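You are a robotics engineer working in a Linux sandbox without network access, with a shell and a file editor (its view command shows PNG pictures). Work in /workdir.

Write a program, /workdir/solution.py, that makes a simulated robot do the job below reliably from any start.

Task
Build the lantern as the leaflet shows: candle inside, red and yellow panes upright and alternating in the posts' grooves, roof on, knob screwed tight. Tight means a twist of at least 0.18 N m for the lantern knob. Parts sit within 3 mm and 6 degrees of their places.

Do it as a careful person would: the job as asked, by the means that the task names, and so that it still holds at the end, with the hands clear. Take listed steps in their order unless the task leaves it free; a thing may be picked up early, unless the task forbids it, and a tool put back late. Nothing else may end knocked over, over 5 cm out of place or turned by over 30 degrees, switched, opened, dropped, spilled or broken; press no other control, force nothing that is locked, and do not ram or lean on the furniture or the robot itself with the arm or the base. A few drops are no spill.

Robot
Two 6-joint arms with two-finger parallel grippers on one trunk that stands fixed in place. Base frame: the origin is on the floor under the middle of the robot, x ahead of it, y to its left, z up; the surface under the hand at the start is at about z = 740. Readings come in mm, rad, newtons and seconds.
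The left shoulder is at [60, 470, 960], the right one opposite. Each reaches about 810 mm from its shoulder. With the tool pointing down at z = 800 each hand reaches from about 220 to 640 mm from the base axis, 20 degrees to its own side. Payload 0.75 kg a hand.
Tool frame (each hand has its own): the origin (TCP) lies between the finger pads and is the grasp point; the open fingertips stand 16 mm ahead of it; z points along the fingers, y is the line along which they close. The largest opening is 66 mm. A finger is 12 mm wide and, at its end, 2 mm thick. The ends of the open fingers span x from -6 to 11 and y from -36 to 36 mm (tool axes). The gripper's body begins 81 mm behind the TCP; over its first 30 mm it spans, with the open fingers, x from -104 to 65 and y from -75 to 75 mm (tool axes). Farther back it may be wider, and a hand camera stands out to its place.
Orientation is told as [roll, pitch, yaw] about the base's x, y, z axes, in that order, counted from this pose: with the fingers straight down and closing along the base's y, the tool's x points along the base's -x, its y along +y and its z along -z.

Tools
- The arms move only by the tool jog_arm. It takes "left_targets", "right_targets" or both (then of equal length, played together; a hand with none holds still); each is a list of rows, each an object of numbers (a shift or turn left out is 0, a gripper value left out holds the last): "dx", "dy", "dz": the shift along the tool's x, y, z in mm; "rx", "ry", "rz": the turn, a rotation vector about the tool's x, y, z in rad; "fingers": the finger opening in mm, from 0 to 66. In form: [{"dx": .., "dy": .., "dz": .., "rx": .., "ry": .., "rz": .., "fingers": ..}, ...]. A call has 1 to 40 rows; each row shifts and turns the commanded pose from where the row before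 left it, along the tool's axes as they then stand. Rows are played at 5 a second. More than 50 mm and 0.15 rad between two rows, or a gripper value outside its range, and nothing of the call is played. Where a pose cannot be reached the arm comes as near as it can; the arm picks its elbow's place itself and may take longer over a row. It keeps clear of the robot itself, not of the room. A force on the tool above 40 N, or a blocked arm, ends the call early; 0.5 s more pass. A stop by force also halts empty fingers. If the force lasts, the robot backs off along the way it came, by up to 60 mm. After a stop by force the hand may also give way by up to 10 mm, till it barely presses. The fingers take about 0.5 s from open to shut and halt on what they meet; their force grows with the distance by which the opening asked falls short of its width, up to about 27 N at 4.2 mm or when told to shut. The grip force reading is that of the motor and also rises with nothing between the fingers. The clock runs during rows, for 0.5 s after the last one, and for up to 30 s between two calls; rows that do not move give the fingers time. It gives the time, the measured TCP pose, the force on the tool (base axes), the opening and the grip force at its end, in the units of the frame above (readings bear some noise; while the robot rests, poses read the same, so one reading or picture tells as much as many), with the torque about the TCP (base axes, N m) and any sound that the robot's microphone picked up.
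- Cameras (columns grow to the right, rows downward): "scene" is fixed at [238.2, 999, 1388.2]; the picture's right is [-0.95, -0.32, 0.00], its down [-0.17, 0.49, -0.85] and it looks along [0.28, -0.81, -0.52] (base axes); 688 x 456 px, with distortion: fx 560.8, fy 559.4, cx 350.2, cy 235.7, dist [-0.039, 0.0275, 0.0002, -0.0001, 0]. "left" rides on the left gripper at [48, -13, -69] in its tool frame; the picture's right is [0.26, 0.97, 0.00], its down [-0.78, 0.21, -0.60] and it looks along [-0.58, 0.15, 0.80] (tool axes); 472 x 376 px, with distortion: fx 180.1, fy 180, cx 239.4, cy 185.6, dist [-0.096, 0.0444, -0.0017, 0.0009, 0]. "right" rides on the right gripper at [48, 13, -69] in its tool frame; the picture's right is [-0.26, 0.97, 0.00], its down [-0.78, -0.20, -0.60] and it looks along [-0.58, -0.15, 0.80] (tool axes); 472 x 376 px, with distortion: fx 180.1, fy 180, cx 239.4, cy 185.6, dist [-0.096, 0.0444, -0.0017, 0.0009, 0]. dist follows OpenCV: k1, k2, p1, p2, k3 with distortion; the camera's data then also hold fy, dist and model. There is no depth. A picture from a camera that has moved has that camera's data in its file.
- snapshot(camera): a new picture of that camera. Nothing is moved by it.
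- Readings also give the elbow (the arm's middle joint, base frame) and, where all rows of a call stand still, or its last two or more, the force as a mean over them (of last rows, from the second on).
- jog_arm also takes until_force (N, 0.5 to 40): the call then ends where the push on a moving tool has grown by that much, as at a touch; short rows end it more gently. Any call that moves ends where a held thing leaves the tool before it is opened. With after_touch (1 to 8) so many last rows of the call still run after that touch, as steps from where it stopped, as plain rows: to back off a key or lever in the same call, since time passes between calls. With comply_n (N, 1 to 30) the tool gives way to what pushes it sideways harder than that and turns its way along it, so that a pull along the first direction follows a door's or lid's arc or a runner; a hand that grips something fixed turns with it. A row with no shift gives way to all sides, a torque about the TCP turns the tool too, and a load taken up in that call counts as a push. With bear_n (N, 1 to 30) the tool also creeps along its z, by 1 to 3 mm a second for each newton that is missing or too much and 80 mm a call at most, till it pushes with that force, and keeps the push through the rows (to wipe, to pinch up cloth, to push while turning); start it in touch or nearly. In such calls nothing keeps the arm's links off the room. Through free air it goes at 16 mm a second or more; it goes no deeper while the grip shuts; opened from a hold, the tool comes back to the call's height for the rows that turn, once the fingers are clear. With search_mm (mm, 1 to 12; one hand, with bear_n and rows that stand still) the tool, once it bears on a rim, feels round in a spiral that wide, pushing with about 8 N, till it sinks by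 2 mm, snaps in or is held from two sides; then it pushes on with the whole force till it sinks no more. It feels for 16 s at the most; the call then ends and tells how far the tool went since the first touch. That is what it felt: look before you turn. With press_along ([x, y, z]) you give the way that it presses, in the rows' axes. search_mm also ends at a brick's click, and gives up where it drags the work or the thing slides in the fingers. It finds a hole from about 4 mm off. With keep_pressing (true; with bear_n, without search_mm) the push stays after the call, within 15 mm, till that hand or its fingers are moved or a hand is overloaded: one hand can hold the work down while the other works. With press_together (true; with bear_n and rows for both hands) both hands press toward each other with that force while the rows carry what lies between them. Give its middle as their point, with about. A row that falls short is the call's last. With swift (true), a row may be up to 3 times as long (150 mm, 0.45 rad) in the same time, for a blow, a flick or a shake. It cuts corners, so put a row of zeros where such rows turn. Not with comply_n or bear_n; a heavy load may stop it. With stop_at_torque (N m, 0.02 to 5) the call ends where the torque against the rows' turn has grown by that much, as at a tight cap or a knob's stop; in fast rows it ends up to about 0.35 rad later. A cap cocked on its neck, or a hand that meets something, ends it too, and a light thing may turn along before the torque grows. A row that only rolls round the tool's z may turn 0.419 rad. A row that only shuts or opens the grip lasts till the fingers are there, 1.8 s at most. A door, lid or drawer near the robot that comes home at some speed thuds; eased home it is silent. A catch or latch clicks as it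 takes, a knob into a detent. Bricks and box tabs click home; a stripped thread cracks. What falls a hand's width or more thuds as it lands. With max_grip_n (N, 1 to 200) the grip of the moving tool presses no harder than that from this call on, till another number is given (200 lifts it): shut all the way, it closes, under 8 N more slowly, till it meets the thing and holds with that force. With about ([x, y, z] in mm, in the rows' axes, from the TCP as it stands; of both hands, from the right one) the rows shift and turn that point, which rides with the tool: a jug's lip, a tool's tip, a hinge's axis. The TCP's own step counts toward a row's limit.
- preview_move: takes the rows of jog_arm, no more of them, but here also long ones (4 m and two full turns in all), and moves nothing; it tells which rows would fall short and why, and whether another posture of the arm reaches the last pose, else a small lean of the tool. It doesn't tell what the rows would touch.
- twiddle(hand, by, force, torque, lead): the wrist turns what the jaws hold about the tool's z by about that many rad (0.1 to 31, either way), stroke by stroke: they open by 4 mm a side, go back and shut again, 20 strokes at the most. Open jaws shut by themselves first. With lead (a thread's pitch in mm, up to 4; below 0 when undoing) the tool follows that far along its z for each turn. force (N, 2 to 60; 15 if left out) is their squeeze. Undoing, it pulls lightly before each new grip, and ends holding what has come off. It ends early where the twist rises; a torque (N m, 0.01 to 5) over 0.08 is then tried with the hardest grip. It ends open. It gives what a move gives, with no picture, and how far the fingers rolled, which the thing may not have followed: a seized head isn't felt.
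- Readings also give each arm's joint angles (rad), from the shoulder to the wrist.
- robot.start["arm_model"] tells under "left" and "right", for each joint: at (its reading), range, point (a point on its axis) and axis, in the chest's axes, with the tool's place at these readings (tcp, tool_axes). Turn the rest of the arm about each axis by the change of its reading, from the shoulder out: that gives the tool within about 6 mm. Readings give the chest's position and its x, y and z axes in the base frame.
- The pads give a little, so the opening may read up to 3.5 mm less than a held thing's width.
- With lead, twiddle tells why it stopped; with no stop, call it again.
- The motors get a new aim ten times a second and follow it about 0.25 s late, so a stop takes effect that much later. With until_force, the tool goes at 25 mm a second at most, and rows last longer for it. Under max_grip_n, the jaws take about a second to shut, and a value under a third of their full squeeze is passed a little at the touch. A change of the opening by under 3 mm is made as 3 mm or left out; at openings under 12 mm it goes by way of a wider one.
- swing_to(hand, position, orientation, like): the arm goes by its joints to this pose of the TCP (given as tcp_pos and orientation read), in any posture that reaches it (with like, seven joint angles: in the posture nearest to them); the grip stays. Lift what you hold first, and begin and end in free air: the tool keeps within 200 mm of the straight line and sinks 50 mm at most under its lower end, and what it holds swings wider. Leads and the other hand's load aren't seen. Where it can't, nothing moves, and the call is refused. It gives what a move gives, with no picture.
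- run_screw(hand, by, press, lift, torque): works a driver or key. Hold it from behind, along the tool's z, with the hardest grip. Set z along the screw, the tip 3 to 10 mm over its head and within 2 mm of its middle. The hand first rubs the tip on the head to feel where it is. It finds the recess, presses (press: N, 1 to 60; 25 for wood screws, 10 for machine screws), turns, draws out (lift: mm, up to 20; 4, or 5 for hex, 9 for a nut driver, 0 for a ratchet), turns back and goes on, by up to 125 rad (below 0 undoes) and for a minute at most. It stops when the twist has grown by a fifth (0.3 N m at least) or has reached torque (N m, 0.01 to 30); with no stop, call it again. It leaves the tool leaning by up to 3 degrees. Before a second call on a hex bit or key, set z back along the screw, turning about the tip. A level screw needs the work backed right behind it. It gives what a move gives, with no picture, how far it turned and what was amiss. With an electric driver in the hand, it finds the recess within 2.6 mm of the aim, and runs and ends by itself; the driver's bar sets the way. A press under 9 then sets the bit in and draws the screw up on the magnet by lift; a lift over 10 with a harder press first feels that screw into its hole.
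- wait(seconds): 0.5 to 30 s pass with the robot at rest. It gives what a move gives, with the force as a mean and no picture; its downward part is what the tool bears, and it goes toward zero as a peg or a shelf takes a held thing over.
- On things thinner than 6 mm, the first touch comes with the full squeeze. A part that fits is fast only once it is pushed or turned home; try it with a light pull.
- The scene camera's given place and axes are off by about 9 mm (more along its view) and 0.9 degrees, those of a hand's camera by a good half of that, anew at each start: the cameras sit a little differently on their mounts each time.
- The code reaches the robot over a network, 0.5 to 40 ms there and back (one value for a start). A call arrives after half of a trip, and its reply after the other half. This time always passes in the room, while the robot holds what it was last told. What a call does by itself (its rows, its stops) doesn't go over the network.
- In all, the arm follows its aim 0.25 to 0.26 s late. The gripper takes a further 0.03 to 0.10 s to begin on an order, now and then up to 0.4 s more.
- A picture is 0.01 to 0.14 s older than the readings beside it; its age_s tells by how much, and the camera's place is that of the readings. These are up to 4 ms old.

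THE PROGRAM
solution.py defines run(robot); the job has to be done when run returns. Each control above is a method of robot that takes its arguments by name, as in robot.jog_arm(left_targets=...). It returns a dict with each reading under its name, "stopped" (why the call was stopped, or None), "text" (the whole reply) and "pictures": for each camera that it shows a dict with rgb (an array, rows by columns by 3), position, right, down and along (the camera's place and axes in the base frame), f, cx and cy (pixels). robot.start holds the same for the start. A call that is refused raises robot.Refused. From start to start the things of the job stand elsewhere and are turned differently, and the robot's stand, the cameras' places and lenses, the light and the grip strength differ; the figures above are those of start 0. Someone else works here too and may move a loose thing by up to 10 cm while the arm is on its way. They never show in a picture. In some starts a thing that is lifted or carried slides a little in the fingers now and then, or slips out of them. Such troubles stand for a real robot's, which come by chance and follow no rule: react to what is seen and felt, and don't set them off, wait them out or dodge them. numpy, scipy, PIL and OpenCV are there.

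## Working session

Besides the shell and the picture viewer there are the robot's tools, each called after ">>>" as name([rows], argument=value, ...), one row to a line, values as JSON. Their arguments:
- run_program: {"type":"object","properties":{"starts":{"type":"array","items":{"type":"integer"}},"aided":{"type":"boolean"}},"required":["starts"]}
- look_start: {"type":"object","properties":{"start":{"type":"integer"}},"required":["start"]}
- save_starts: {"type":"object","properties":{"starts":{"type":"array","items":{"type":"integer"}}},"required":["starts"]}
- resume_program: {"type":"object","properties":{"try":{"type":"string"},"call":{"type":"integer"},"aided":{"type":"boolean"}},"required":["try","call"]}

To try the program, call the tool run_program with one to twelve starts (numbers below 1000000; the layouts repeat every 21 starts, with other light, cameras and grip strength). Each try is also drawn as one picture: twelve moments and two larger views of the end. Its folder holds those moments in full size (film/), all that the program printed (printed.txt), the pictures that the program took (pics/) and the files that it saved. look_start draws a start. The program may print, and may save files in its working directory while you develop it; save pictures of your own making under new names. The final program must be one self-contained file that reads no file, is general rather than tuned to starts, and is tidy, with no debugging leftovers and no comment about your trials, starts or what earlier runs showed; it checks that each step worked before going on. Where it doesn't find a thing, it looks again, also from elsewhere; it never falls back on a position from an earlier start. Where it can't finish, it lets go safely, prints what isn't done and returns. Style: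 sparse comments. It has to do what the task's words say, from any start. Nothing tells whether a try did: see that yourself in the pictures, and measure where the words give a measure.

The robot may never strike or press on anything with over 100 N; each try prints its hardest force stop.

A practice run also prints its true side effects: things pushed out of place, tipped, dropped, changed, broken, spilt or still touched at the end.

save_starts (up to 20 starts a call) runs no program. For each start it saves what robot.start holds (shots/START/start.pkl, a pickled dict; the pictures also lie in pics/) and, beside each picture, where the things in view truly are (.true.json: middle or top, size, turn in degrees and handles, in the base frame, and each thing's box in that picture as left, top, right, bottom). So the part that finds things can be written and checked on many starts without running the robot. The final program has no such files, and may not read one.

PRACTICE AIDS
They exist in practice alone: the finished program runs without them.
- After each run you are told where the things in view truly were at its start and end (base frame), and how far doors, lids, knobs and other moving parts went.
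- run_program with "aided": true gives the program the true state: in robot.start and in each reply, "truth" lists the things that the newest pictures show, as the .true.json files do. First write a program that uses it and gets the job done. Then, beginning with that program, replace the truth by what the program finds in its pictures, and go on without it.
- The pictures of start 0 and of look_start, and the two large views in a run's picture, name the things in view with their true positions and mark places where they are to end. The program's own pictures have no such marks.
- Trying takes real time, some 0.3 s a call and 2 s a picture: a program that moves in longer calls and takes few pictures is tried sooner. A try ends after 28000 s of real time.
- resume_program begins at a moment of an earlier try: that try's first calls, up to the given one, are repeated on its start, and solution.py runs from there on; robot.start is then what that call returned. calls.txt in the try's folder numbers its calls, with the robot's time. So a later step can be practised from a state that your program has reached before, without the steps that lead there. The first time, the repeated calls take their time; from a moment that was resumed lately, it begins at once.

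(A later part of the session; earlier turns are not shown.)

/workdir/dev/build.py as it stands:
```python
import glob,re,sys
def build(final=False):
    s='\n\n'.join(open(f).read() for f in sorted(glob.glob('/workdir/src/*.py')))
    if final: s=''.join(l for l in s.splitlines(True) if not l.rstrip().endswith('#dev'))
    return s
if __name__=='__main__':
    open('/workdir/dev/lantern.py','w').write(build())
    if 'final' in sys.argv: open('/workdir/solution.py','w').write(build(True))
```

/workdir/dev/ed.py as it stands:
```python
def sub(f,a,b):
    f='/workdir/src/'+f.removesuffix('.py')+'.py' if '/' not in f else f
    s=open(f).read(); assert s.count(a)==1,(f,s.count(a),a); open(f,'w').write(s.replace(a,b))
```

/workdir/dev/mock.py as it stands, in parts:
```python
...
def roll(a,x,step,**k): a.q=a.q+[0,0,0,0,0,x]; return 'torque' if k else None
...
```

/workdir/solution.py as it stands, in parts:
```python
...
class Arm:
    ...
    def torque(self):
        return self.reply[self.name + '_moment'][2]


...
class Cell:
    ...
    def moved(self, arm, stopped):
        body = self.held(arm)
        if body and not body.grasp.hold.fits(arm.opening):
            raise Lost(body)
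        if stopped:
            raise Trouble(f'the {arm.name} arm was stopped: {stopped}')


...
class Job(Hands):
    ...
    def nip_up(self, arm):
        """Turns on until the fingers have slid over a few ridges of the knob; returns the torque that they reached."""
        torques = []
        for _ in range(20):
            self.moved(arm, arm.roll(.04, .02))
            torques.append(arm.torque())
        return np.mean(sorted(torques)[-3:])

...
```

```bash
cd /workdir; cat src/f_cell.py; cat src/f_finds.py; cat dev/probe.py
```

```text
# ---------------------------------------------------------------- the work place

ON_TABLE = np.array([1, 1, 0, 0, 0, .007])
IN_HAND, SLIDING = np.array([[.8, .15, .8, .005, .02, .01], [5, 2, 5, 2, 5, 2]])
SEATED = np.array([.2, .2, .2, .006, .006, .015])


class Cell:
    """The robot and everything on the table."""

    def __init__(self, robot):
        self.robot, self.belief = robot, Belief()
        self.left, self.right = self.arms = [Arm(robot, self.belief, name) for name in ('left', 'right')]
        self.overview = View(robot.start['pictures']['scene'])
        self.scene = Camera(self.belief, 'scene', None, self.overview.told, [7, 7, 12, .014, .014, .014])
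        self.bodies, self.span, self.tried, self.alarms, self.mishaps = [], None, [], [], Counter()
        self.base, self.roof = self.body('base', BASE), self.body('roof', ROOF)
        self.candle, self.knob = self.body('candle', CANDLE), self.body('knob', KNOB)
        self.post_rack, self.pane_rack = self.body('post rack', POST_RACK), self.body('pane rack', PANE_RACK)
        self.posts = [self.body(f'post {k}', POST) for k in range(6)]
        self.panes = [self.body(f'pane {k}', PANES[ANY]) for k in range(6)]
        for post, (x, y) in zip(self.posts, grid((25, -25), (-55, 0, 55))):
            post.put(self.post_rack, tf((x, y, 22)), [.2, .2, 0, .005, .005, .02])
        for pane, (y, x) in zip(self.panes, grid((-32, 32), (-93, 0, 93))):
            pane.put(self.pane_rack, tf((x, y, 8), rx(.052)), [.4, .3, 0, .012, .002, .005])

    def body(self, name, shape):
        self.bodies.append(Body(self.belief, name, shape))
        return self.bodies[-1]

    def placed(self):
        return [b for b in self.bodies if b.root().seat is not None]

    def scene_without(self, body):
        return [(b.shape, b.pose()) for b in self.placed() if body not in (b, b.root())]

    def other(self, arm):
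        return self.right if arm is self.left else self.left

    def held(self, arm):
        return next((b for b in self.bodies if b.holder is arm), None)

    def bulk(self, body, frame):
        """The points of a thing and of what it bears, in a frame."""
        return np.vstack([np.zeros((0, 3))] + [apply(inv(frame) @ b.pose(), b.shape.points)
                                               for b in self.placed() if body in (b, b.root())])

    @contextmanager
    def supposing(self, places):
        """Lets things be elsewhere for a while: places maps each to its (holder, seat)."""
        before = {body: (body.holder, body.seat) for body in places}
        try:
            for body, (holder, seat) in places.items():
                body.holder, body.seat = holder, seat @ inv(body.local()) @ body.seat
            yield
        finally:
            for body, (holder, seat) in before.items():
                body.holder, body.seat = holder, seat

    def reach(self, arm, xy):
        return norm(np.asarray(xy)[..., :2] - arm.shoulder[:2])

    def wall(self):
        """Behind the parts stand the leaflet and the stores."""
        return self.span[1, 0] + 60

    def within_bounds(self, X):
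        """Which points are over the part of the table that is in use."""
        low, high = self.span + [[-50, -150], [90, 200]]
        return ((X[..., :2] > low) & (X[..., :2] < high)).all(-1)

    def over_table(self, eye, X):
        """Which points have the table behind them as seen from an eye."""
        rays = X - eye
        return self.within_bounds(X + rays * (TABLE_Z - X[..., 2:]) / np.minimum(rays[..., 2:], -1e-3))

    def brink(self, X):
        """From 0 to 1, how easily a thing that is held at these points would fall past the table's front edge."""
        return np.clip((self.span[0, 0] + 80 - X[..., 0]) / 110, 0, 1)

    def floor_gaps(self, points, ignore):
        """How far points on the table are from the things that stand on it."""
        gaps = np.full(points.shape[:-1], 500.0)
        for body in self.placed():
            if body.holder is None and body not in ignore:
                sides = ConvexHull(apply(body.pose(), body.shape.corners)[:, :2]).equations
                gaps = np.minimum(gaps, (points @ sides[:, :2].T + sides[:, 2]).max(-1))
        return gaps

    def picture(self, camera):
        view = View(self.robot.snapshot(camera=camera.name)['pictures'][camera.name])
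        view.camera, view.reading, view.T = camera, camera.arm and camera.arm.reply, camera.pose()
        return view

    def mask_hands(self, view):
        for arm in self.arms:
            if arm is view.camera.arm:
                view.hide([(FINGERS[side], arm.pose() @ tf((0, side * arm.opening / 2, 0))) for side in (1, -1)])
            else:
                view.hide_balls(arm.balls(arm.q, arm.pose(), arm.opening))

    def find_fingers(self, arm, view):
        for side, tip in arm.tips.items():
            tip.put(arm, tf((0, side * arm.opening / 2, 0)), [0, .1, 0, 0, 0, 0])
        absorb(self.belief, view, arm.camera, arm.tips.values(), [])

    def take_in(self, view, bodies=None):
        """Learns from a picture, which may be an earlier one."""
        arm = view.camera.arm
        now = arm and arm.reply
        for body in self.bodies:
            body.fit, body.points = 0.0, 0
        if view.reading is not now:
            arm.read(view.reading)
        absorb(self.belief, view, view.camera, self.placed() if bodies is None else bodies, self.placed())
        if view.reading is not now:
            arm.read(now)
        return view

    def look(self, arm, bodies=None, fingers=False):
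        view = self.picture(arm.camera)
        if fingers:
            self.find_fingers(arm, view)
        self.mask_hands(view)
        self.belief.loosen(arm.name + ' zeros', [3e-4] * 6)
        return self.take_in(view, bodies)

    def look_around(self, bodies=None):
        view = self.picture(self.scene)
        self.mask_hands(view)
        return self.take_in(view, bodies)

    def doubt(self, body, scale=1.0):
        """Allows for the thing having shifted since it was last seen."""
        root = body.root()
        if root.holder is None:
            root.loosen(ON_TABLE * scale, tf(root.middle()))
        else:
            sigma = IN_HAND * np.minimum(scale, SLIDING)
            if root in self.posts:
                # Its flat faces keep it from twisting in the fingers.
                sigma[3:] *= 1 - root.local()[:3, 2] ** 2
            root.loosen(sigma, root.holder.pose() @ tf(PINCH))

    def showing(self, root):
        """How well, and at how many points, a thing and all that it bears fit the last picture."""
        family = [b for b in self.placed() if root in (b, b.root())]
        points = sum(b.points for b in family)
        return sum(b.fit * b.points for b in family) / max(points, 1), points

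    def bears_out(self, view, body, least):
        view.T = view.camera.pose()
        outline = Outline(view, body.shape, body.pose(), self.scene_without(body))
        if len(outline) < 15:
            return False
        outline.match(view, 1.5)
        print('    bears', view.camera.name, len(outline), round(outline.fit(view, body.pose()), 2))  #dev
        return outline.fit(view, body.pose()) > least

    def sight(self, arm, *bodies, scale=1.0, without=None, aside=False):
        """Measures things in a new picture, and aside in one of the scene camera too.

        It allows for a small shift or, if that fits clearly better, for a larger one."""
        views = [self.look_around([]), self.look(arm, [])] if aside else [self.look(arm, [])]
        belief, x, P, tries = self.belief, self.belief.x, self.belief.P, []
        for wider in (scale, 5):
            belief.x, belief.P, fits = x.copy(), P.copy(), []
            for body in bodies:
                self.doubt(body, wider)
            for view in views:
                self.take_in(view, [b for b in self.placed() if b is not without])
                fits += [(fit, min(points, 40)) for fit, points in (self.showing(b.root()) for b in bodies) if points >= 10]
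            fits, weights = zip(*fits or [(1, 1)])
            worth = np.average(fits, weights=weights) - .12 * len(tries)
            tries.append((worth, belief.x, belief.P, {b: (b.fit, b.points) for b in self.bodies}))
            print('    sight', [b.name for b in bodies], wider, np.round(fits, 2)) if len(tries) > 1 or worth < .75 or aside else None  #dev
            if worth > .75:
                break
        _, belief.x, belief.P, fits = max(tries, key=first)
        for body in self.bodies:
            body.fit, body.points = fits[body]
        for body in [*(b.root() for b in bodies), *bodies]:
            fit, points = self.showing(body)
            least = .55 if body.holder is None and body in (self.candle, self.knob) and body.middle()[2] < TABLE_Z + 50 else .3
            if fit < least and points >= 25 and body.root().holder is None:
                raise Lost(body)
        return views

    def watch(self, latest):
        """Checks in the scene camera that nothing has been moved, and that the latest pane has not spread the posts."""
        x, P = self.belief.x.copy(), self.belief.P.copy()
        things = [b for b in self.bodies if b.holder is None]
        for body in things:
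            self.doubt(body, 2)
        self.look_around([b for b in self.placed() if b not in self.panes])
        self.belief.x, self.belief.P = x, P
        print('    watch', ' '.join(f'{b.name[:6]}:{self.showing(b)[0]:.2f}/{self.showing(b)[1]}' for b in things), [f'{b.name}:{b.fit:.2f}/{b.points}' for b in self.bodies if b.points >= 10 and b.fit < .5])  #dev
        for body in things:
            fit, points = self.showing(body)
            if fit < .55 and points >= 25 and all(norm(body.middle() - place) > 12 for place in self.alarms):
                self.alarms.append(body.middle())
                raise Lost(body)
        if latest in self.panes and latest.holder is self.base and any(p.fit < .35 and p.points >= 20 for p in self.posts):
            raise Lost(latest)

    def wedged(self, pane, views):
        """Whether, by all looks so far, a pane pushes one of its posts aside, as it does when it has missed the groove."""
        x, P = self.belief.x.copy(), self.belief.P.copy()
        posts = sorted(self.posts, key=lambda post: norm(post.middle() - pane.middle()))[:2]
        for post in posts:
            post.loosen([0, 0, 0, .035, .035, .05], post.pose())
        for view in views:
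            self.take_in(view, [b for b in self.placed() if b not in self.panes])
        leans = [POST_TOP * post.pose()[:2, 2] @ unit((post.middle() - pane.middle())[:2]) for post in posts if post.seen()]
        print('    lean', np.round(leans, 1))  #dev
        self.belief.x, self.belief.P = x, P
        pane.leans += sorted(leans)[-1:]
        return np.median(pane.leans or [0]) > 4.2

    def in_seat(self, body, seat):
        *aside, height = (body.local() - seat)[:3, 3]
        height *= .2 if height < 0 else .4 if body is self.knob else 1
        return norm([*aside, height]) < (2.6 if body is self.roof else 4)

    def park(self, arm):
        T = leaning((330, arm.side * 520, 1050), 0, 0)
        if norm(arm.pose()[:3, 3] - T[:3, 3]) > 40:
            self.go(arm, T, make_way=False)

    def stand_back(self):
        """Parks the empty hands; one may have to wait for the other."""
        for arm in (self.left, self.right, self.left):
            with suppress(*SETBACKS, self.robot.Refused):
                if self.held(arm) is None:
                    self.park(arm)

    def go(self, arm, T, opening=None, level=False, make_way=True):
        load, arm.laden = self.bulk(self.held(arm), arm.pose()), self.base.holder is arm
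        route, goal = Route(Space(self, arm), max(opening or 0, arm.opening), load, level), arm.joints_for(T)
        way = route.find(arm.q, goal, 40 if make_way else 300) if route.room(goal) > 0 or not make_way else None
        if way is not None:
            return self.moved(arm, arm.follow(route.pace(way), opening))
        if not make_way:
            raise Trouble(f'the {arm.name} arm finds no free way')
        if self.held(self.other(arm)) is None:
            self.park(self.other(arm))
        self.go(arm, T, opening, level, False)

    def move(self, arm, *poses, step=15, learn=.3):
        arm.laden = self.base.holder is arm
        self.moved(arm, arm.move(poses, step, learn=learn))

    def moved(self, arm, stopped):
        body = self.held(arm)
        if body and not body.grasp.hold.fits(arm.opening):
            raise Lost(body)
        if stopped:
            raise Trouble(f'the {arm.name} arm was stopped: {stopped}')
# ---------------------------------------------------------------- finding what has fallen

VOXEL = 5.0
PROBES = grid((-1, 0, 1), (-1, 0, 1), np.linspace(-1, 1, 7))
# The characters on the panes, row by row from the top.
PRINTS = {
    RED: '4442122222124 3475368888995 2466335544553 6888746556752 3335535201552 0024214555652 2366423444552 '
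         '5787665454574 6765354243374 2344145465574 1255254354474 3366367777784 4454354322354',
    YELLOW: '3344433863345 3268767866788 3235435743455 3226556544455 2355346433345 2475664335765 2101663224751 '
            '2246863444686 3596652222666 3330574444741 3321673333851 4322796777962 4333542222542'}
# A pane that lies flat mirrors the lamps and looks pale.
TINTS = {RED: [(1, .48, .42)], YELLOW: [(1.1, .97, .76), (1, .6, .5)], WOOD: [WOOD], GOLD: [GOLD]}


def hints(view, colour, scene, X):
    """For points in the room: 1 if the picture shows the colour there, -1 if it does not, 0 if it cannot tell."""
    depth, due = view.render(scene)
    like, akin = (np.max([likeness(image, tint) for tint in TINTS[colour]], 0) for image in (view.img, due))
    if colour == WOOD:
        like = np.maximum(like * (view.img.max(-1) < .8), np.clip((.5 - view.img.max(-1)) / .12, 0, 1))
    like = cv2.morphologyEx(like.astype(np.float32), cv2.MORPH_CLOSE, np.ones((5, 5)))
    akin = cv2.dilate(np.nan_to_num(akin, nan=1).astype(np.float32), np.ones((5, 5))) > .12
    uv, vote = view.project(X), np.where(akin, np.minimum(2 * like - 1, 0), 2 * like - 1)
    value, front = sample(np.dstack([vote, cv2.erode(depth, np.ones((5, 5)))]), uv).T
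    return value * view.sees(uv) * (apply(inv(view.T), X)[:, 2] < front + 8)


def consensus(views, colour, scene, X):
    votes = np.array([hints(view, colour, scene, X) for view in views])
    return votes.sum(0) / (np.abs(votes).sum(0) + 1)


def carve(views, shape, scene, centre, size, allowed):
    """The (score, pose) at which a slender shape, leaning any way, best fills the space that shows its colour."""
    axes = [np.arange(a - size, a + size, VOXEL) for a in centre[:2]] + [TABLE_Z + np.arange(-VOXEL, 170, VOXEL) + 2]
    X = grid(*axes)
    value = np.where((X[:, 2] > TABLE_Z) & allowed(X), consensus(views, shape.solids[0].colour, scene, X), -1)
    volume, half = value.reshape([len(a) for a in axes]), shape.corners.max(0) - shape.middle
    inner, outer = PROBES * np.maximum(half - 4, 0), PROBES[np.abs(PROBES).max(1) == 1] * (half + 12)
    rng, seeds = np.random.default_rng(0), X[value > .3]
    if not len(seeds):
        return 0.0, None

    def filled(points):
        cells = (np.einsum('nij,kj->ink', R.as_matrix(), points) + (P - X[0]).T[..., None]) / VOXEL
        return map_coordinates(volume, cells, order=1, cval=-1).mean(1)

    P, R = rng.choice(seeds, 30000), Rotation.random(30000, rng)
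    for spread in 14 * .72 ** np.arange(10):
        score = filled(inner) - np.maximum(filled(outer) + .4, 0) - (P[:, 2] - TABLE_Z) / 1000
        best = np.argsort(-score)[:100].repeat(30)
        found = score[best[0]], tf(P[best[0]], R[best[0]].as_matrix()) @ tf(-shape.middle)
        noise = rng.normal(0, spread, (len(best), 6)) * rng.random((len(best), 1))
        P, R = P[best] + noise[:, :3], Rotation.from_rotvec(noise[:, 3:] / 40) * R[best]
    return found


def end_over_end(shape):
    return tf(shape.middle) @ turn(ry(np.pi)) @ tf(-shape.middle)


def uprightness(views, pane):
    """Above 0 if the print on a pane stands the right way up."""
    colour, T, total = pane.shape.solids[0].colour, pane.pose(), 0.0
    due = cv2.resize(np.array([list(row) for row in PRINTS[colour].split()], np.float32), (26, 26))
    for view in views:
        ray = apply(inv(T), view.T[:3, 3]) - pane.shape.middle
        side = -np.sign(ray[1])
        X = grid(np.linspace(14, -14, 32), (-1.5 * side,), side * np.linspace(-14, 14, 32))[:, ::-1] + pane.shape.middle
        uv = view.project(apply(T, X))
        if view.sees(uv).all():
            green = sample(view.img, uv)[:, 1].reshape(32, 32) * (1 if colour == RED else -1)
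            ink = green - cv2.GaussianBlur(green, (0, 0), 2.5)
            match = [cv2.matchTemplate(ink, d, cv2.TM_CCOEFF_NORMED).max() for d in (due, cv2.flip(due, -1))]
            total += (match[0] - match[1]) * (ray[1] / (ray @ ray)) ** 2
            print('    print', np.round(match, 2), round(abs(ray[1]) / (ray @ ray) * view.f[0], 2))  #dev
    return total


def gold_faces(views, post):
    """How gold each of a post's six faces looks, less a half; 0 for those that are not seen."""
    T, total, weights = post.pose(), np.zeros(6), np.zeros(6)
    for view in views:
        eye = view.T[:3, 3]
        for k, face in enumerate(T @ turns(6)):
            X = apply(face, grid((9,), (0,), np.arange(14, 100, 6)))
            uv = view.project(X)
            weight = np.maximum(unit(eye - X) @ face[:3, 0] - .3, 0) * view.sees(uv) * np.minimum(view.f[0] / norm(eye - X), 1)
            total[k] += weight @ (likeness(sample(view.img, uv), GOLD) - .5)
            weights[k] += weight.sum()
    return total / (weights + 2)


class Rescue(Lookout):
    def try_seats(self, views, body, holder, seats, sigma):
        """Fits a part's edges from each seat that it may have, and keeps the best; returns how well that fits."""
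        belief, x, P, tries = self.belief, self.belief.x, self.belief.P, []
        for seat in seats:
            belief.x, belief.P, fits = x.copy(), P.copy(), []
            body.put(holder, seat)
            body.loosen(sigma, body.pose() @ tf(body.shape.middle))
            for view in views:
                self.take_in(view, [body])
                fits.append((body.fit, body.points + 1e-6))
            tries.append((np.average(np.array(fits)[:, 0], weights=np.array(fits)[:, 1]), belief.x, belief.P, seat))
        print('    pinned', body.name, np.round([t[0] for t in tries], 2))  #dev
        fit, belief.x, belief.P, body.seat = max(tries, key=first)
        return fit

    def pin_fallen(self, views, body, poses):
        fit = self.try_seats(views, body, None, poses, [3, 3, 5, .05, .05, .1])
        body.seat = lift(max(TABLE_Z - apply(body.pose(), body.shape.corners)[:, 2].min(), 0)) @ body.seat
        return fit > .5

    def find_fallen(self, body):
        """Looks for a post or a pane below where it slipped, then farther and farther around."""
        drop, shunned, self.tried = np.r_[body.middle()[:2], TABLE_Z], [(0, 0, 0)], []
        self.stand_back()
        views = [self.look_around([])]
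        ways = np.vstack([turns(12)[:6], end_over_end(POST) @ turns(12)[:6]]) if body in self.posts else turns(1)

        def allowed(X):
            return self.within_bounds(X) & (cdist(X, shunned).min(1) > 30)

        def shows(centre, size):
            score, T = carve(views, body.shape, self.scene_without(body), centre, size, allowed)
            print('    carve', body.name, round(score, 2), T is not None and apply(T, body.shape.middle).round())  #dev
            if score > .15:
                body.put(None, T)
            return score > .15

        for shift, size in [((0, 0), 120), ((0, 0), 180), ((0, 0), 240), *product(ring(190, 6), [160])]:
            place = drop + [*shift, 0]
            views += [self.glance(place, body) for _ in range(2 if len(views) > 1 else 3)]
            if shows(place, size):
                close = [self.glance(body.middle(), body, close=True) for _ in range(3)]
                views += close
                if shows(body.middle(), 110) and self.pin_fallen(close, body, body.pose() @ ways):
                    if body in self.panes and uprightness(close, body) < 0:
                        body.put(None, body.pose() @ end_over_end(body.shape), SEATED * 3)
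                    body.missing = False
                    return
                shunned.append(body.middle())
        body.put(None, tf(drop))
        raise Trouble(f'the {body.name} cannot be found')

    def find_knob_on(self, thing):
        knob, scene, self.tried = self.knob, self.scene_without(self.knob), []
        eye, rays = thing.middle() + 3000 * UP, grid(*[np.arange(-140, 141, 4)] * 2, (-3000,))
        X = eye + rays * np.minimum(cast(scene, eye, rays)[0], 2)[:, None] + 13 * UP
        on_top = X[:, 2] > TABLE_Z
        views = [self.glance(np.median(X[on_top], 0), knob) for _ in range(4)]
        heat = cv2.blur(np.where(on_top, consensus(views, GOLD, scene, X), 0).reshape(71, 71), (5, 5))
        print('    perch', thing.name, heat.max().round(2), X[heat.argmax()].round())  #dev
        if heat.max() < .25:
            return False
        middle, *beside = X[heat.argmax() - [0, 71, 1]]
        if knob.holder is thing and norm((middle - knob.middle())[:2]) < 20:
            # It is perched on the rod, where taking it anew will centre it.
            knob.missing = False
            return True
        normal = unit(np.cross(*beside - middle))
        ground = tf(middle, mat(np.cross(UP, normal) * (normal[2] > .8))) @ lift(-13)
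        knob.put(None, ground)
        self.tried = []
        views = [self.glance(middle, knob, points=self.foresight(knob)) for _ in range(3)]
        self.pin_fallen(views, knob, ground @ (SIGNS[KNOB][0][-1] + AFTER_A_FALL[KNOB][0][-1]))
        knob.missing = False
        return True
import os; os.environ['OMP_NUM_THREADS']=os.environ['OPENBLAS_NUM_THREADS']='1'
import sys,shutil; sys.path.insert(0,'/workdir/dev')
from dbg import *
def run(robot):
    shutil.copy('/workdir/dev/lantern.py','lantern.py')
    rec=Rec(robot); hook(rec,True); dumps(rec); out=sys.stdout; sys.stdout=open('out.txt','w',buffering=1); t0=time.process_time()
    from scen import SCEN; from sab import sabotage; S=SCEN.get(int(os.getcwd().split('start')[-1]))
    class Enough(Exception): pass
    def enough(c): raise Enough
    if S=='short': Job.mount_candle=enough
    elif S=='knoboff':
        ph=Job.push_home; once=[]
        def push_home(c,arm,seat,entry):
            ph(c,arm,seat,entry)
            if c.held(arm) is c.knob and not once:
                once.append(1); arm.grip(48); arm.move([arm.pose()@tf((22,0,0))],6); arm.grip(0); c.moved(arm,'test')
        Job.push_home=push_home
    elif isinstance(S,tuple):
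        ph=Job.push_home; once=[]
        def push_home(c,arm,seat,entry):
            if c.held(arm) is c.knob and not once:
                once.append(1); tool=lambda h,x=0,y=0: tf((x,y,0))@c.base.pose()@seat@lift(h)@inv(c.knob.local())
                c.go(arm,tool(entry+20)); c.sight(arm,c.base,c.knob); c.move(arm,tool(entry+20,*S)); c.move(arm,tool(entry-5,*S))
                print('  SABOTAGE knob',rec.n); arm.grip(45); arm.move([tool(entry+30,*S),tool(entry+30),tool(entry+3)],9); arm.grip(18); c.moved(arm,'test')
            ph(c,arm,seat,entry)
        Job.push_home=push_home
    elif S: sabotage(rec,**S)
    try: LN.run(rec)
    except Enough: pass
    finally:
        rec.save(); print(f'END n={rec.n} t={rec.log[-1][2].get("time")} cpu={time.process_time()-t0:.0f}'); sys.stdout=out
        print(''.join(l[:110].rstrip()+'\n' for l in [l for l in open('out.txt') if l.startswith(('  TROUBLE','Not done','END'))][-4:]))
```

```bash
cd /workdir; grep -n -i "torques\|left the tool\|knob h=" runs/071_start214/out.txt | tail -20; ls runs | tail -15; nproc
```

```text
318:   knob h=7.6 friction=0.09 snug=False t=1129
319:   knob h=6.5 friction=0.13 snug=False t=1148
320:   knob h=5.3 friction=0.11 snug=False t=1166
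321:   knob h=4.9 friction=0.12 snug=False t=1184
322:   knob h=4.2 friction=0.11 snug=False t=1202
323:   knob h=3.1 friction=0.11 snug=False t=1221
324:   knob h=2.2 friction=0.1 snug=False t=1238
325:   knob h=1.5 friction=0.09 snug=False t=1257
327:   knob h=1.8 friction=0.08 snug=True t=1269
328:   STOP 636 jog_arm stopped in row 3 (left hand): the held thing left the tool; the commanded pose is now the measured one
329:  TROUBLE 636 the left arm was stopped: stopped in row 3 (left hand): the held thing left the tool; the commanded pose is now the measured one @tighten/nip_up/moved
332:   knob h=0.9 friction=0.11 snug=False t=1298
334:   knob h=1.8 friction=0.1 snug=True t=1310
335:   STOP 672 jog_arm stopped in row 3 (left hand): the held thing left the tool; the commanded pose is now the measured one
336:  TROUBLE 672 the left arm was stopped: stopped in row 3 (left hand): the held thing left the tool; the commanded pose is now the measured one @tighten/nip_up/moved
339:   knob h=1.8 friction=0.11 snug=False t=1340
341:   knob h=1.7 friction=0.08 snug=True t=1352
342:   torques [0.43 0.42 0.39 0.33 0.22 0.27 0.36 0.4  0.38 0.47 0.44 0.26 0.27 0.35 0.43 0.45 0.18 0.34 0.26 0.26] 32.9
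067_start204
068_start204
069_start204
070_start206
070_start207
070_start208
070_start209
070_start210
070_start211
071_start209
071_start212
071_start213
071_start214
071_start215
071_start216
2
```

```bash
cd /workdir/dev; python3 - <<'E'
from ed import *
sub('i_job','''        torques = []
        for _ in range(20):
            self.moved(arm, arm.roll(.04, .02))
            torques.append(arm.torque())
''','''        torques = [0.0]
        while len(torques) <= 20 and arm.roll(.04, .02) is None:
            torques.append(arm.torque())
''')
E
cd /workdir; python3 dev/build.py final && python3 dev/lint.py; cp solution.py dev/final_072.py; python3 dev/build.py; cat dev/scen.py; cp dev/probe.py solution.py; cd dev; timeout 500 python3 mock.py 1 15 | tail -5
```

```text
unused def __len__
unused def __getitem__
unused def __lt__
long []
SCEN={}
15 ok cpu40 move660s | site [462. 259.] cost 0.6 now 3.6 [] base:0.3/l-30 site [462. 259.] cost -5.8 now 0.2 [] candle:3.1/l-48 pane:7.2/r-60>l22 knob:6.6/r-128>l0
1 ok cpu49 move733s | site [455. 193.] cost 1.2 now inf [] base:0.5/l-30 site [455. 193.] cost -5.5 now 0.5 [] candle:1.1/l-48 pane:7.0/r-60>l22 knob:7.2/r-128>l0
```

>>> run_program(starts=[217,218,219,220,221,222])

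```text
start 217: the program ran to its end; ended at 1108 s after 546 calls; force stops 0; side effects: none; picture: runs/072_start217/film.png
truly, at the start (base frame, mm): lantern base middle [632.0, -113.0, 840.0], turned 81.0 degrees; battery candle middle [342.0, -133.0, 775.0], turned 167.0 degrees; lantern post middle [359.0, 394.0, 811.0], turned 176.0 degrees; lantern post middle [355.0, 339.0, 811.0], turned 176.0 degrees; lantern post middle [352.0, 284.0, 811.0], turned 176.0 degrees; lantern post middle [409.0, 390.0, 811.0], turned 176.0 degrees; lantern post middle [405.0, 335.0, 811.0], turned 176.0 degrees; lantern post middle [402.0, 280.0, 811.0], turned 176.0 degrees; yellow lantern pane middle [404.0, -50.0, 802.0], turned -92.0 degrees; red lantern pane middle [401.0, -143.0, 802.0], turned -92.0 degrees; yellow lantern pane middle [399.0, -236.0, 802.0], turned -92.0 degrees; red lantern pane middle [468.0, -52.0, 802.0], turned -92.0 degrees; yellow lantern pane middle [465.0, -145.0, 802.0], turned -92.0 degrees; red lantern pane middle [463.0, -238.0, 802.0], turned -92.0 degrees; lantern roof middle [606.0, 158.0, 768.0], turned -103.0 degrees; lantern knob middle [595.0, -351.0, 754.0], turned 68.0 degrees
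truly, at the end (base frame, mm): lantern base middle [378.0, 128.0, 840.0], turned 80.0 degrees; lantern post middle [323.0, 175.0, 817.0], turned 141.0 degrees; lantern roof middle [379.0, 128.0, 900.0], turned -100.0 degrees; lantern knob middle [378.0, 128.0, 948.0], turned -141.0 degrees; post holder middle [380.0, 337.0, 752.0], turned -94.0 degrees
  TROUBLE 380 the pane 4 is not where it was @mount_pane/fit/insert
END n=546 t=1108.2 cpu=136

start 218: the program ran to its end; ended at 1241 s after 618 calls; force stops 0; side effects: none; picture: runs/072_start218/film.png
truly, at the start (base frame, mm): lantern base middle [614.0, 88.0, 840.0], turned 76.0 degrees; battery candle middle [466.0, 112.0, 775.0], turned 41.0 degrees; lantern post middle [392.0, 338.0, 811.0], turned -180.0 degrees; lantern post middle [392.0, 283.0, 811.0], turned -180.0 degrees; lantern post middle [392.0, 228.0, 811.0], turned -180.0 degrees; lantern post middle [442.0, 338.0, 811.0], turned -180.0 degrees; lantern post middle [442.0, 283.0, 811.0], turned -180.0 degrees; lantern post middle [442.0, 228.0, 811.0], turned -180.0 degrees; yellow lantern pane middle [469.0, -148.0, 802.0], turned -73.0 degrees; red lantern pane middle [497.0, -237.0, 802.0], turned -73.0 degrees; yellow lantern pane middle [525.0, -325.0, 802.0], turned -73.0 degrees; red lantern pane middle [530.0, -129.0, 802.0], turned -73.0 degrees; yellow lantern pane middle [558.0, -217.0, 802.0], turned -73.0 degrees; red lantern pane middle [586.0, -306.0, 802.0], turned -73.0 degrees; lantern roof middle [622.0, 402.0, 768.0], turned 5.0 degrees; lantern knob middle [417.0, -14.0, 754.0], turned -67.0 degrees
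truly, at the end (base frame, mm): lantern base middle [418.0, 485.0, 840.0], turned 60.0 degrees; lantern roof middle [418.0, 485.0, 900.0], turned 58.0 degrees; lantern knob middle [418.0, 485.0, 948.0], turned -121.0 degrees; post holder middle [417.0, 283.0, 752.0], turned -90.0 degrees
END n=618 t=1241.4 cpu=146

start 219: the program ran to its end; ended at 1360 s after 660 calls; force stops 0; side effects: none; picture: runs/072_start219/film.png
truly, at the start (base frame, mm): lantern base middle [578.0, -15.0, 840.0], turned -110.0 degrees; battery candle middle [721.0, -214.0, 775.0], turned -169.0 degrees; lantern post middle [500.0, 284.0, 811.0], turned 180.0 degrees; lantern post middle [500.0, 229.0, 811.0], turned 180.0 degrees; lantern post middle [500.0, 174.0, 811.0], turned 180.0 degrees; lantern post middle [550.0, 283.0, 811.0], turned 180.0 degrees; lantern post middle [550.0, 228.0, 811.0], turned 180.0 degrees; lantern post middle [550.0, 173.0, 811.0], turned 180.0 degrees; yellow lantern pane middle [500.0, -228.0, 802.0], turned -94.0 degrees; red lantern pane middle [493.0, -321.0, 802.0], turned -94.0 degrees; yellow lantern pane middle [486.0, -414.0, 802.0], turned -94.0 degrees; red lantern pane middle [564.0, -233.0, 802.0], turned -94.0 degrees; yellow lantern pane middle [557.0, -325.0, 802.0], turned -94.0 degrees; red lantern pane middle [550.0, -418.0, 802.0], turned -94.0 degrees; lantern roof middle [714.0, 258.0, 768.0], turned -83.0 degrees; lantern knob middle [646.0, -256.0, 754.0], turned -55.0 degrees
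truly, at the end (base frame, mm): lantern roof middle [535.0, 429.0, 900.0], turned -120.0 degrees; lantern knob middle [535.0, 429.0, 948.0], turned -139.0 degrees; pane holder middle [527.0, -323.0, 751.0], turned -94.0 degrees
END n=660 t=1359.7 cpu=160

start 220: the program ran to its end; ended at 1280 s after 628 calls; force stops 0; side effects: none; picture: runs/072_start220/film.png
truly, at the start (base frame, mm): lantern base middle [557.0, 245.0, 840.0], turned -25.0 degrees; battery candle middle [630.0, -112.0, 775.0], turned -23.0 degrees; lantern post middle [341.0, 548.0, 811.0], turned 177.0 degrees; lantern post middle [339.0, 493.0, 811.0], turned 177.0 degrees; lantern post middle [336.0, 438.0, 811.0], turned 177.0 degrees; lantern post middle [391.0, 545.0, 811.0], turned 177.0 degrees; lantern post middle [389.0, 490.0, 811.0], turned 177.0 degrees; lantern post middle [386.0, 435.0, 811.0], turned 177.0 degrees; yellow lantern pane middle [393.0, -48.0, 802.0], turned -88.0 degrees; red lantern pane middle [397.0, -141.0, 802.0], turned -88.0 degrees; yellow lantern pane middle [400.0, -234.0, 802.0], turned -88.0 degrees; red lantern pane middle [457.0, -45.0, 802.0], turned -88.0 degrees; yellow lantern pane middle [460.0, -138.0, 802.0], turned -88.0 degrees; red lantern pane middle [464.0, -231.0, 802.0], turned -88.0 degrees; lantern roof middle [570.0, 497.0, 768.0], turned -173.0 degrees; lantern knob middle [482.0, 46.0, 754.0], turned -175.0 degrees
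truly, at the end (base frame, mm): lantern base middle [474.0, 265.0, 840.0], turned 150.0 degrees; lantern post middle [536.0, 229.0, 817.0], turned -30.0 degrees; lantern post middle [474.0, 193.0, 817.0], turned -90.0 degrees; lantern post middle [412.0, 301.0, 817.0], turned 150.0 degrees; lantern post middle [412.0, 229.0, 817.0], turned -150.0 degrees; yellow lantern pane middle [412.0, 265.0, 824.0], turned 89.0 degrees; yellow lantern pane middle [505.0, 212.0, 824.0], turned 30.0 degrees; red lantern pane middle [443.0, 212.0, 824.0], turned 150.0 degrees; lantern roof middle [474.0, 265.0, 900.0], turned 150.0 degrees; lantern knob middle [474.0, 265.0, 948.0], turned -122.0 degrees; post holder middle [364.0, 491.0, 752.0], turned -93.0 degrees; red red date dish middle [421.0, -836.0, 762.0], turned 2.0 degrees
END n=628 t=1279.6 cpu=180

start 221: the program ran to its end; ended at 1352 s after 643 calls; force stops 0; side effects: none; picture: runs/072_start221/film.png
truly, at the start (base frame, mm): lantern base middle [527.0, 123.0, 840.0], turned 177.0 degrees; battery candle middle [382.0, -131.0, 775.0], turned -89.0 degrees; lantern post middle [400.0, 403.0, 811.0], turned 178.0 degrees; lantern post middle [398.0, 348.0, 811.0], turned 178.0 degrees; lantern post middle [396.0, 293.0, 811.0], turned 178.0 degrees; lantern post middle [450.0, 401.0, 811.0], turned 178.0 degrees; lantern post middle [448.0, 346.0, 811.0], turned 178.0 degrees; lantern post middle [446.0, 291.0, 811.0], turned 178.0 degrees; yellow lantern pane middle [500.0, -96.0, 802.0], turned -104.0 degrees; red lantern pane middle [478.0, -187.0, 802.0], turned -104.0 degrees; yellow lantern pane middle [456.0, -277.0, 802.0], turned -104.0 degrees; red lantern pane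 middle [562.0, -112.0, 802.0], turned -104.0 degrees; yellow lantern pane middle [540.0, -202.0, 802.0], turned -104.0 degrees; red lantern pane middle [518.0, -292.0, 802.0], turned -104.0 degrees; lantern roof middle [608.0, 379.0, 768.0], turned -93.0 degrees; lantern knob middle [707.0, -224.0, 754.0], turned 29.0 degrees
truly, at the end (base frame, mm): lantern base middle [440.0, 128.0, 840.0], turned -160.0 degrees; lantern post middle [427.0, 58.0, 817.0], turned -102.0 degrees; lantern post middle [495.0, 82.0, 817.0], turned -38.0 degrees; lantern post middle [372.0, 104.0, 817.0], turned -161.0 degrees; red lantern pane middle [400.0, 81.0, 824.0], turned -40.0 degrees; yellow lantern pane middle [460.0, 70.0, 824.0], turned -160.0 degrees; lantern roof middle [439.0, 129.0, 900.0], turned -160.0 degrees; lantern knob middle [440.0, 128.0, 948.0], turned -29.0 degrees; post holder middle [423.0, 347.0, 752.0], turned -92.0 degrees
  TROUBLE 45 the base is not where it was @arrange/shift/set_down/go/moved
  TROUBLE 503 the knob is not where it was @mount_knob/mount/shift/fetch/take/sight/sight
END n=643 t=1352.4 cpu=220

start 222: the program ran to its end; ended at 1253 s after 607 calls; force stops 0; side effects: none; picture: runs/072_start222/film.png
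truly, at the start (base frame, mm): lantern base middle [635.0, 112.0, 840.0], turned -86.0 degrees; battery candle middle [690.0, -76.0, 775.0], turned 12.0 degrees; lantern post middle [411.0, 453.0, 811.0], turned -163.0 degrees; lantern post middle [427.0, 400.0, 811.0], turned -163.0 degrees; lantern post middle [443.0, 347.0, 811.0], turned -163.0 degrees; lantern post middle [459.0, 467.0, 811.0], turned -163.0 degrees; lantern post middle [475.0, 414.0, 811.0], turned -163.0 degrees; lantern post middle [491.0, 361.0, 811.0], turned -163.0 degrees; yellow lantern pane middle [426.0, -91.0, 802.0], turned -85.0 degrees; red lantern pane middle [433.0, -184.0, 802.0], turned -85.0 degrees; yellow lantern pane middle [441.0, -277.0, 802.0], turned -85.0 degrees; red lantern pane middle [490.0, -86.0, 802.0], turned -85.0 degrees; yellow lantern pane middle [497.0, -179.0, 802.0], turned -85.0 degrees; red lantern pane middle [504.0, -272.0, 802.0], turned -85.0 degrees; lantern roof middle [677.0, 486.0, 768.0], turned -17.0 degrees; lantern knob middle [600.0, -83.0, 754.0], turned -108.0 degrees
truly, at the end (base frame, mm): lantern base middle [461.0, 186.0, 840.0], turned -40.0 degrees; lantern post middle [393.0, 161.0, 817.0], turned -160.0 degrees; lantern post middle [516.0, 140.0, 817.0], turned -40.0 degrees; lantern post middle [449.0, 115.0, 817.0], turned -100.0 degrees; yellow lantern pane middle [482.0, 127.0, 824.0], turned 21.0 degrees; red lantern pane middle [421.0, 138.0, 824.0], turned 140.0 degrees; lantern roof middle [461.0, 186.0, 900.0], turned -40.0 degrees; lantern knob middle [461.0, 186.0, 948.0], turned 145.0 degrees; post holder middle [451.0, 407.0, 752.0], turned -73.0 degrees
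  TROUBLE 499 the knob is not where it was @mount_knob/mount/fit/insert/push_home/move/moved
END n=607 t=1253.1 cpu=156
```

```bash
cd /workdir; for s in 217 218 219 220 221 222; do echo == $s; grep -h "torques\|Not done\|TROUBLE\|STOP" runs/072_start$s/out.txt | cut -c1-200; done; ls runs/072_start217 runs/072_start217/film
```

```text
== 217
  TROUBLE 380 the pane 4 is not where it was @mount_pane/fit/insert
   STOP 513 jog_arm stopped in row 3 (left hand): the torque grew by the amount asked; the commanded pose is now the measured one
   torques [0.   0.27 0.06 0.21 0.27 0.33 0.37 0.41 0.43 0.4  0.36 0.3  0.28 0.26 0.32 0.41 0.34 0.3  0.17 0.1  0.15] 32.2
== 218
   STOP 585 jog_arm stopped in row 23 (left hand): the torque grew by the amount asked; the commanded pose is now the measured one
   torques [0.   0.35 0.37 0.41 0.38 0.41 0.47 0.46 0.51 0.54 0.59 0.58 0.58 0.57 0.59 0.56 0.38 0.4  0.41 0.47 0.5 ] 31.7
== 219
   STOP 627 jog_arm stopped in row 4 (left hand): the torque grew by the amount asked; the commanded pose is now the measured one
   torques [0.   0.35 0.35 0.37 0.34 0.31 0.24 0.3  0.31 0.35 0.45 0.42 0.45 0.54 0.53 0.55 0.57 0.53 0.53 0.51 0.23] 32.8
== 220
   STOP 595 jog_arm stopped in row 3 (left hand): the torque grew by the amount asked; the commanded pose is now the measured one
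   torques [0.   0.25 0.18 0.18 0.28 0.33 0.4  0.4  0.42 0.44 0.39 0.33 0.35 0.3  0.28 0.23 0.28 0.38 0.48 0.49 0.48] 32.7
== 221
   STOP 45 jog_arm stopped in row 7 (left hand): the held thing left the tool; the commanded pose is now the measured one
  TROUBLE 45 the base is not where it was @arrange/shift/set_down/go/moved
  TROUBLE 503 the knob is not where it was @mount_knob/mount/shift/fetch/take/sight/sight
   STOP 613 jog_arm stopped in row 3 (left hand): the torque grew by the amount asked; the commanded pose is now the measured one
   torques [0.   0.24 0.17 0.19 0.24 0.29 0.39 0.41 0.43 0.4  0.47 0.44 0.44 0.16 0.16 0.22 0.26 0.22 0.45 0.22 0.17] 32.6
== 222
  TROUBLE 499 the knob is not where it was @mount_knob/mount/fit/insert/push_home/move/moved
   STOP 577 jog_arm stopped in row 23 (left hand): the torque grew by the amount asked; the commanded pose is now the measured one
   torques [0.   0.19 0.21 0.24 0.31 0.3  0.38 0.27 0.32 0.28 0.23 0.27 0.06 0.3  0.3  0.34 0.37 0.38 0.34 0.28 0.27] 20.4
runs/072_start217:
calls.txt
ck
film
film.png
lantern.py
log.pkl
out.txt
ov
pics
printed.txt
solution.py

runs/072_start217/film:
00_0s.png
01_53s.png
02_123s.png
03_224s.png
04_311s.png
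05_424s.png
06_535s.png
07_621s.png
08_702s.png
09_846s.png
10_914s.png
11_1108s.png
```

View /workdir/runs/072_start217/film.png

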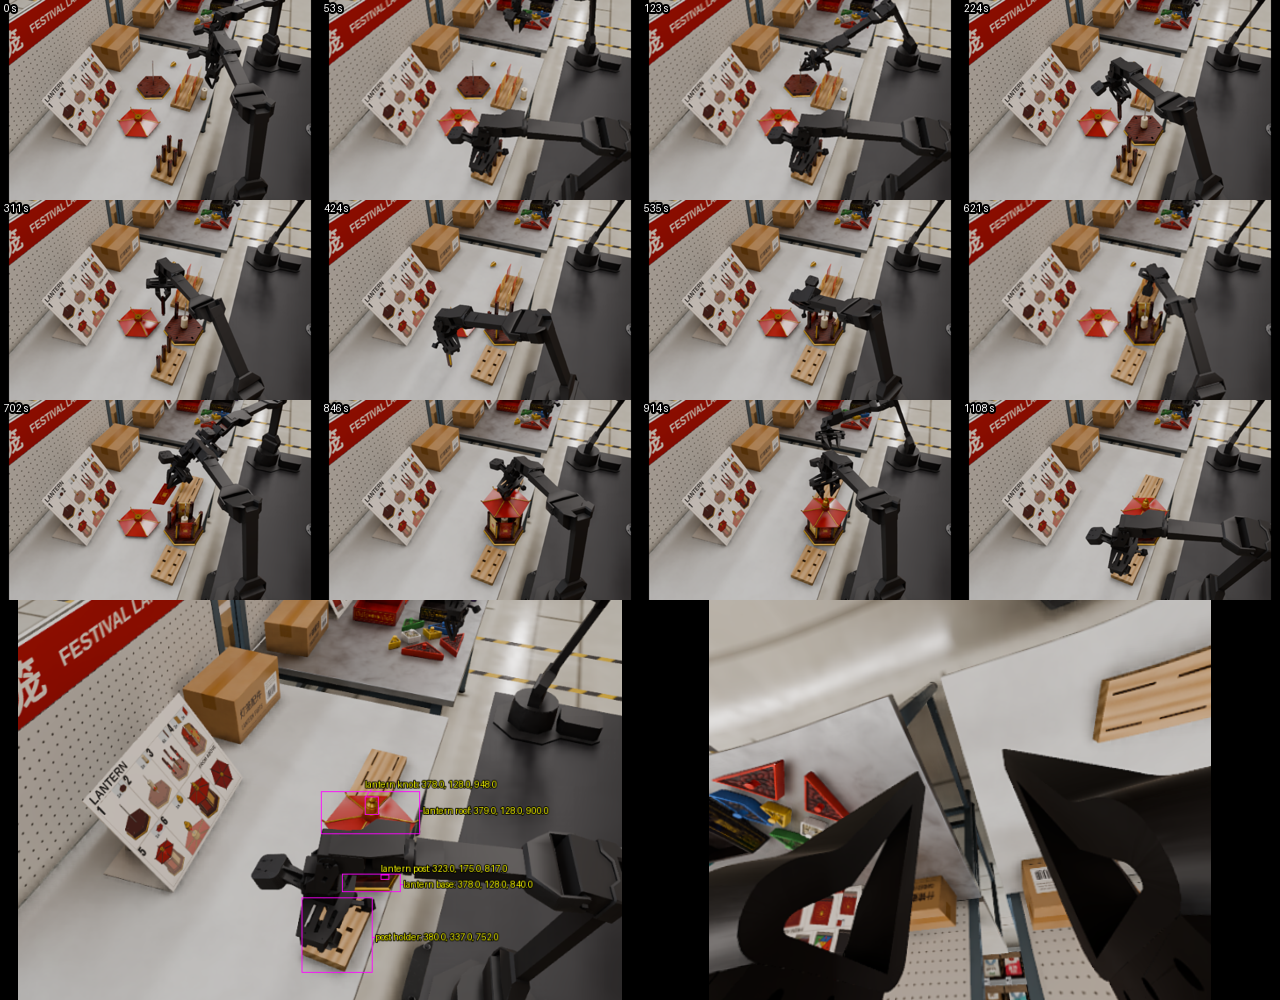

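```bash
cd /workdir; grep -n -B22 -A22 "TROUBLE 380" runs/072_start217/out.txt | cut -c1-190; echo ======; grep -n -B12 -A25 "TROUBLE 499" runs/072_start222/out.txt | cut -c1-190
```

```text
214-fetch pane 4 6.7 r78>l-12 [413. 175. 769.]
215-    sight ['pane rack'] 1.0 [0.69]
216-    sight ['pane rack'] 5 [0.69]
217-    sight ['pane rack'] 1.0 [0.7]
218-    sight ['pane rack'] 5 [0.69]
219-   shut n=352 t=743 err=[-0.4 -1.3  0.2] w=1.8
220-    sight ['pane 4'] 1.0 [0.44]
221-    sight ['pane 4'] 5 [0.53]
222-    sight ['pane 4'] 1.0 [0.54]
223-    sight ['pane 4'] 5 [0.5]
224-   shut n=365 t=776 err=[-1.4  1.   1.4] w=1.8
225-    shown pane 4 [50. 50. 60.] [ 0.  -0.6  0.7] 1.5
226-    sight ['pane 4'] 1 [0.98 0.71]
227-    bears scene 80 0.97
228-    bears left 110 0.7
229-   insp inhand=[-2.2 -0.  -0.9  0.   0.8 -0. ] fit=0.71/112
230-   over [0. 0.] t=791 tip=[ -0.6   0.9 118. ] rot=[0.2 0.2 0.1] Fz=1.8
231-   tried    t=793 tip=[ -0.5   0.4 104.2] rot=[ 0.1  0.2 -0. ] Fz=2.3
232-   tried    t=794 tip=[  0.5   0.5 103. ] rot=[ 0.1 -0.  -0. ] Fz=3.1
233-   tried    t=796 tip=[-1.2 -0.  84.5] rot=[-0.   0.5 -0.1] Fz=1.2
234-   home     t=799 tip=[-1.2  0.7  6. ] rot=[ 0.1  0.3 -0.1] Fz=3.1
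235-   seated pane 4 [-0.1  4.7  0.8] 1.00/126
236:  TROUBLE 380 the pane 4 is not where it was @mount_pane/fit/insert
237-    lean [ 0.3 -0.7]
238-    confirm pane 4 0.97/74 [-0.   0.5  1.4]
239-    watch base:0.89/31 roof:1.00/121 knob:1.00/31 post r:1.00/77 pane r:1.00/91 []
240-STEP mount_roof call 386
241-fetch roof 0.7 l15 [372. 126. 872.]
242-   shut n=394 t=836 err=[ 0.2 -0.2  0.5] w=32.9
243-    sight ['base', 'roof'] 1 [0.92 0.91 0.97]
244-   over [0. 0.] t=846 tip=[-1.1  0.7 63.9] rot=[0.  0.7 0.6] Fz=1.1 inhand=[ 0.4  0.3  0.3  0.3 -0.3  0.1] fit=0.97/228
245-    sight ['base', 'roof'] 0.1 [0.93 0.91 0.99]
246-   over [0. 0.] t=849 tip=[-1.2 -1.2 64.3] rot=[-0.   0.4 -0.1] Fz=0.2 inhand=[ 0.4  0.3  0.3  0.2 -0.3  0.1] fit=0.99/228
247-    sight ['base', 'roof'] 0.1 [0.93 0.94 1.  ]
248-   over [0. 0.] t=851 tip=[-0.5  0.1 66.3] rot=[ 0.1  0.1 -0.1] Fz=-0.3 inhand=[ 0.4  0.3  0.2  0.2 -0.3  0.1] fit=1.00/228
249-   tried    t=853 tip=[ 0.1  0.3 55.9] rot=[ 0.1  0.  -0. ] Fz=0.5
250-   tried    t=855 tip=[ 0.   0.5 50.9] rot=[0.1 0.  0.1] Fz=0.5
251-   tried    t=858 tip=[-0.2  1.  24.4] rot=[ 0.2 -0.1  0.1] Fz=1.3
252-   tried    t=860 tip=[-0.5  0.9 13. ] rot=[ 0.2 -0.1 -0.1] Fz=1.2
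253-   home     t=861 tip=[ 0.   0.8 -0.1] rot=[ 0.2 -0.2  0. ] Fz=5.3
254-   seated roof [0.5 0.4 0.3] 0.98/265
255-    watch base:0.93/458 knob:1.00/21 post r:0.97/155 pane r:1.00/8 []
256-STEP mount_knob call 414
257-fetch knob 6.8 r-128>l0 [372. 126. 934.]
258-   shut n=420 t=878 err=[ 0.8  0.5 -0.1] w=27.7
======
277-    watch base:0.95/389 knob:1.00/37 post r:0.99/41 pane r:1.00/210 []
278-STEP mount_knob call 475
279-fetch knob 1.1 l0 [457. 191. 934.]
280-   shut n=485 t=1032 err=[ 0.7 -1.2  1.6] w=27.7
281-    pinned knob [0.78 0.78 0.75 0.78 0.03]
282-   over [0. 0.] t=1044 tip=[ 0.2  0.  12. ] rot=[ 0.1  0.  -0.1] Fz=3.1 inhand=[-1.1 -0.3 -2.2  0.4 -0.6  0.5] fit=0.83/69
283-   tried    t=1050 tip=[-5.5  1.6  2.4] rot=[0.1 1.2 0.7] Fz=5.8
284-    sight ['base'] 1.0 [0.5]
285-    sight ['base'] 5 [0.51]
286-    pinned knob [0.62 0.61 0.48 0.64 0.02]
287-    sight ['base', 'knob'] 1 [0.27 0.56 0.57]
288-    sight ['base', 'knob'] 5 [0.8  0.22 0.5 ]
289:  TROUBLE 499 the knob is not where it was @mount_knob/mount/fit/insert/push_home/move/moved
290-    confirm knob 0.83/62 [-0.8  0.1  3.3]
291-    watch base:0.93/439 post r:0.99/42 pane r:1.00/210 []
292-STEP tighten call 506
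293-   knob h=7.7 friction=0.08 snug=False t=1087
294-   knob h=7.3 friction=0.08 snug=False t=1107
295-   knob h=6.4 friction=0.08 snug=False t=1127
296-   knob h=5.3 friction=0.14 snug=False t=1145
297-   knob h=4.8 friction=0.07 snug=False t=1164
298-   knob h=3.8 friction=0.09 snug=False t=1184
299-   knob h=3.2 friction=0.09 snug=False t=1205
300-   STOP 577 jog_arm stopped in row 23 (left hand): the torque grew by the amount asked; the commanded pose is now the measured one
301-   knob h=1.6 friction=0.12 snug=True t=1220
302-   torques [0.   0.19 0.21 0.24 0.31 0.3  0.38 0.27 0.32 0.28 0.23 0.27 0.06 0.3  0.3  0.34 0.37 0.38 0.34 0.28 0.27] 20.4
303-END n=607 t=1253.1 cpu=156
```

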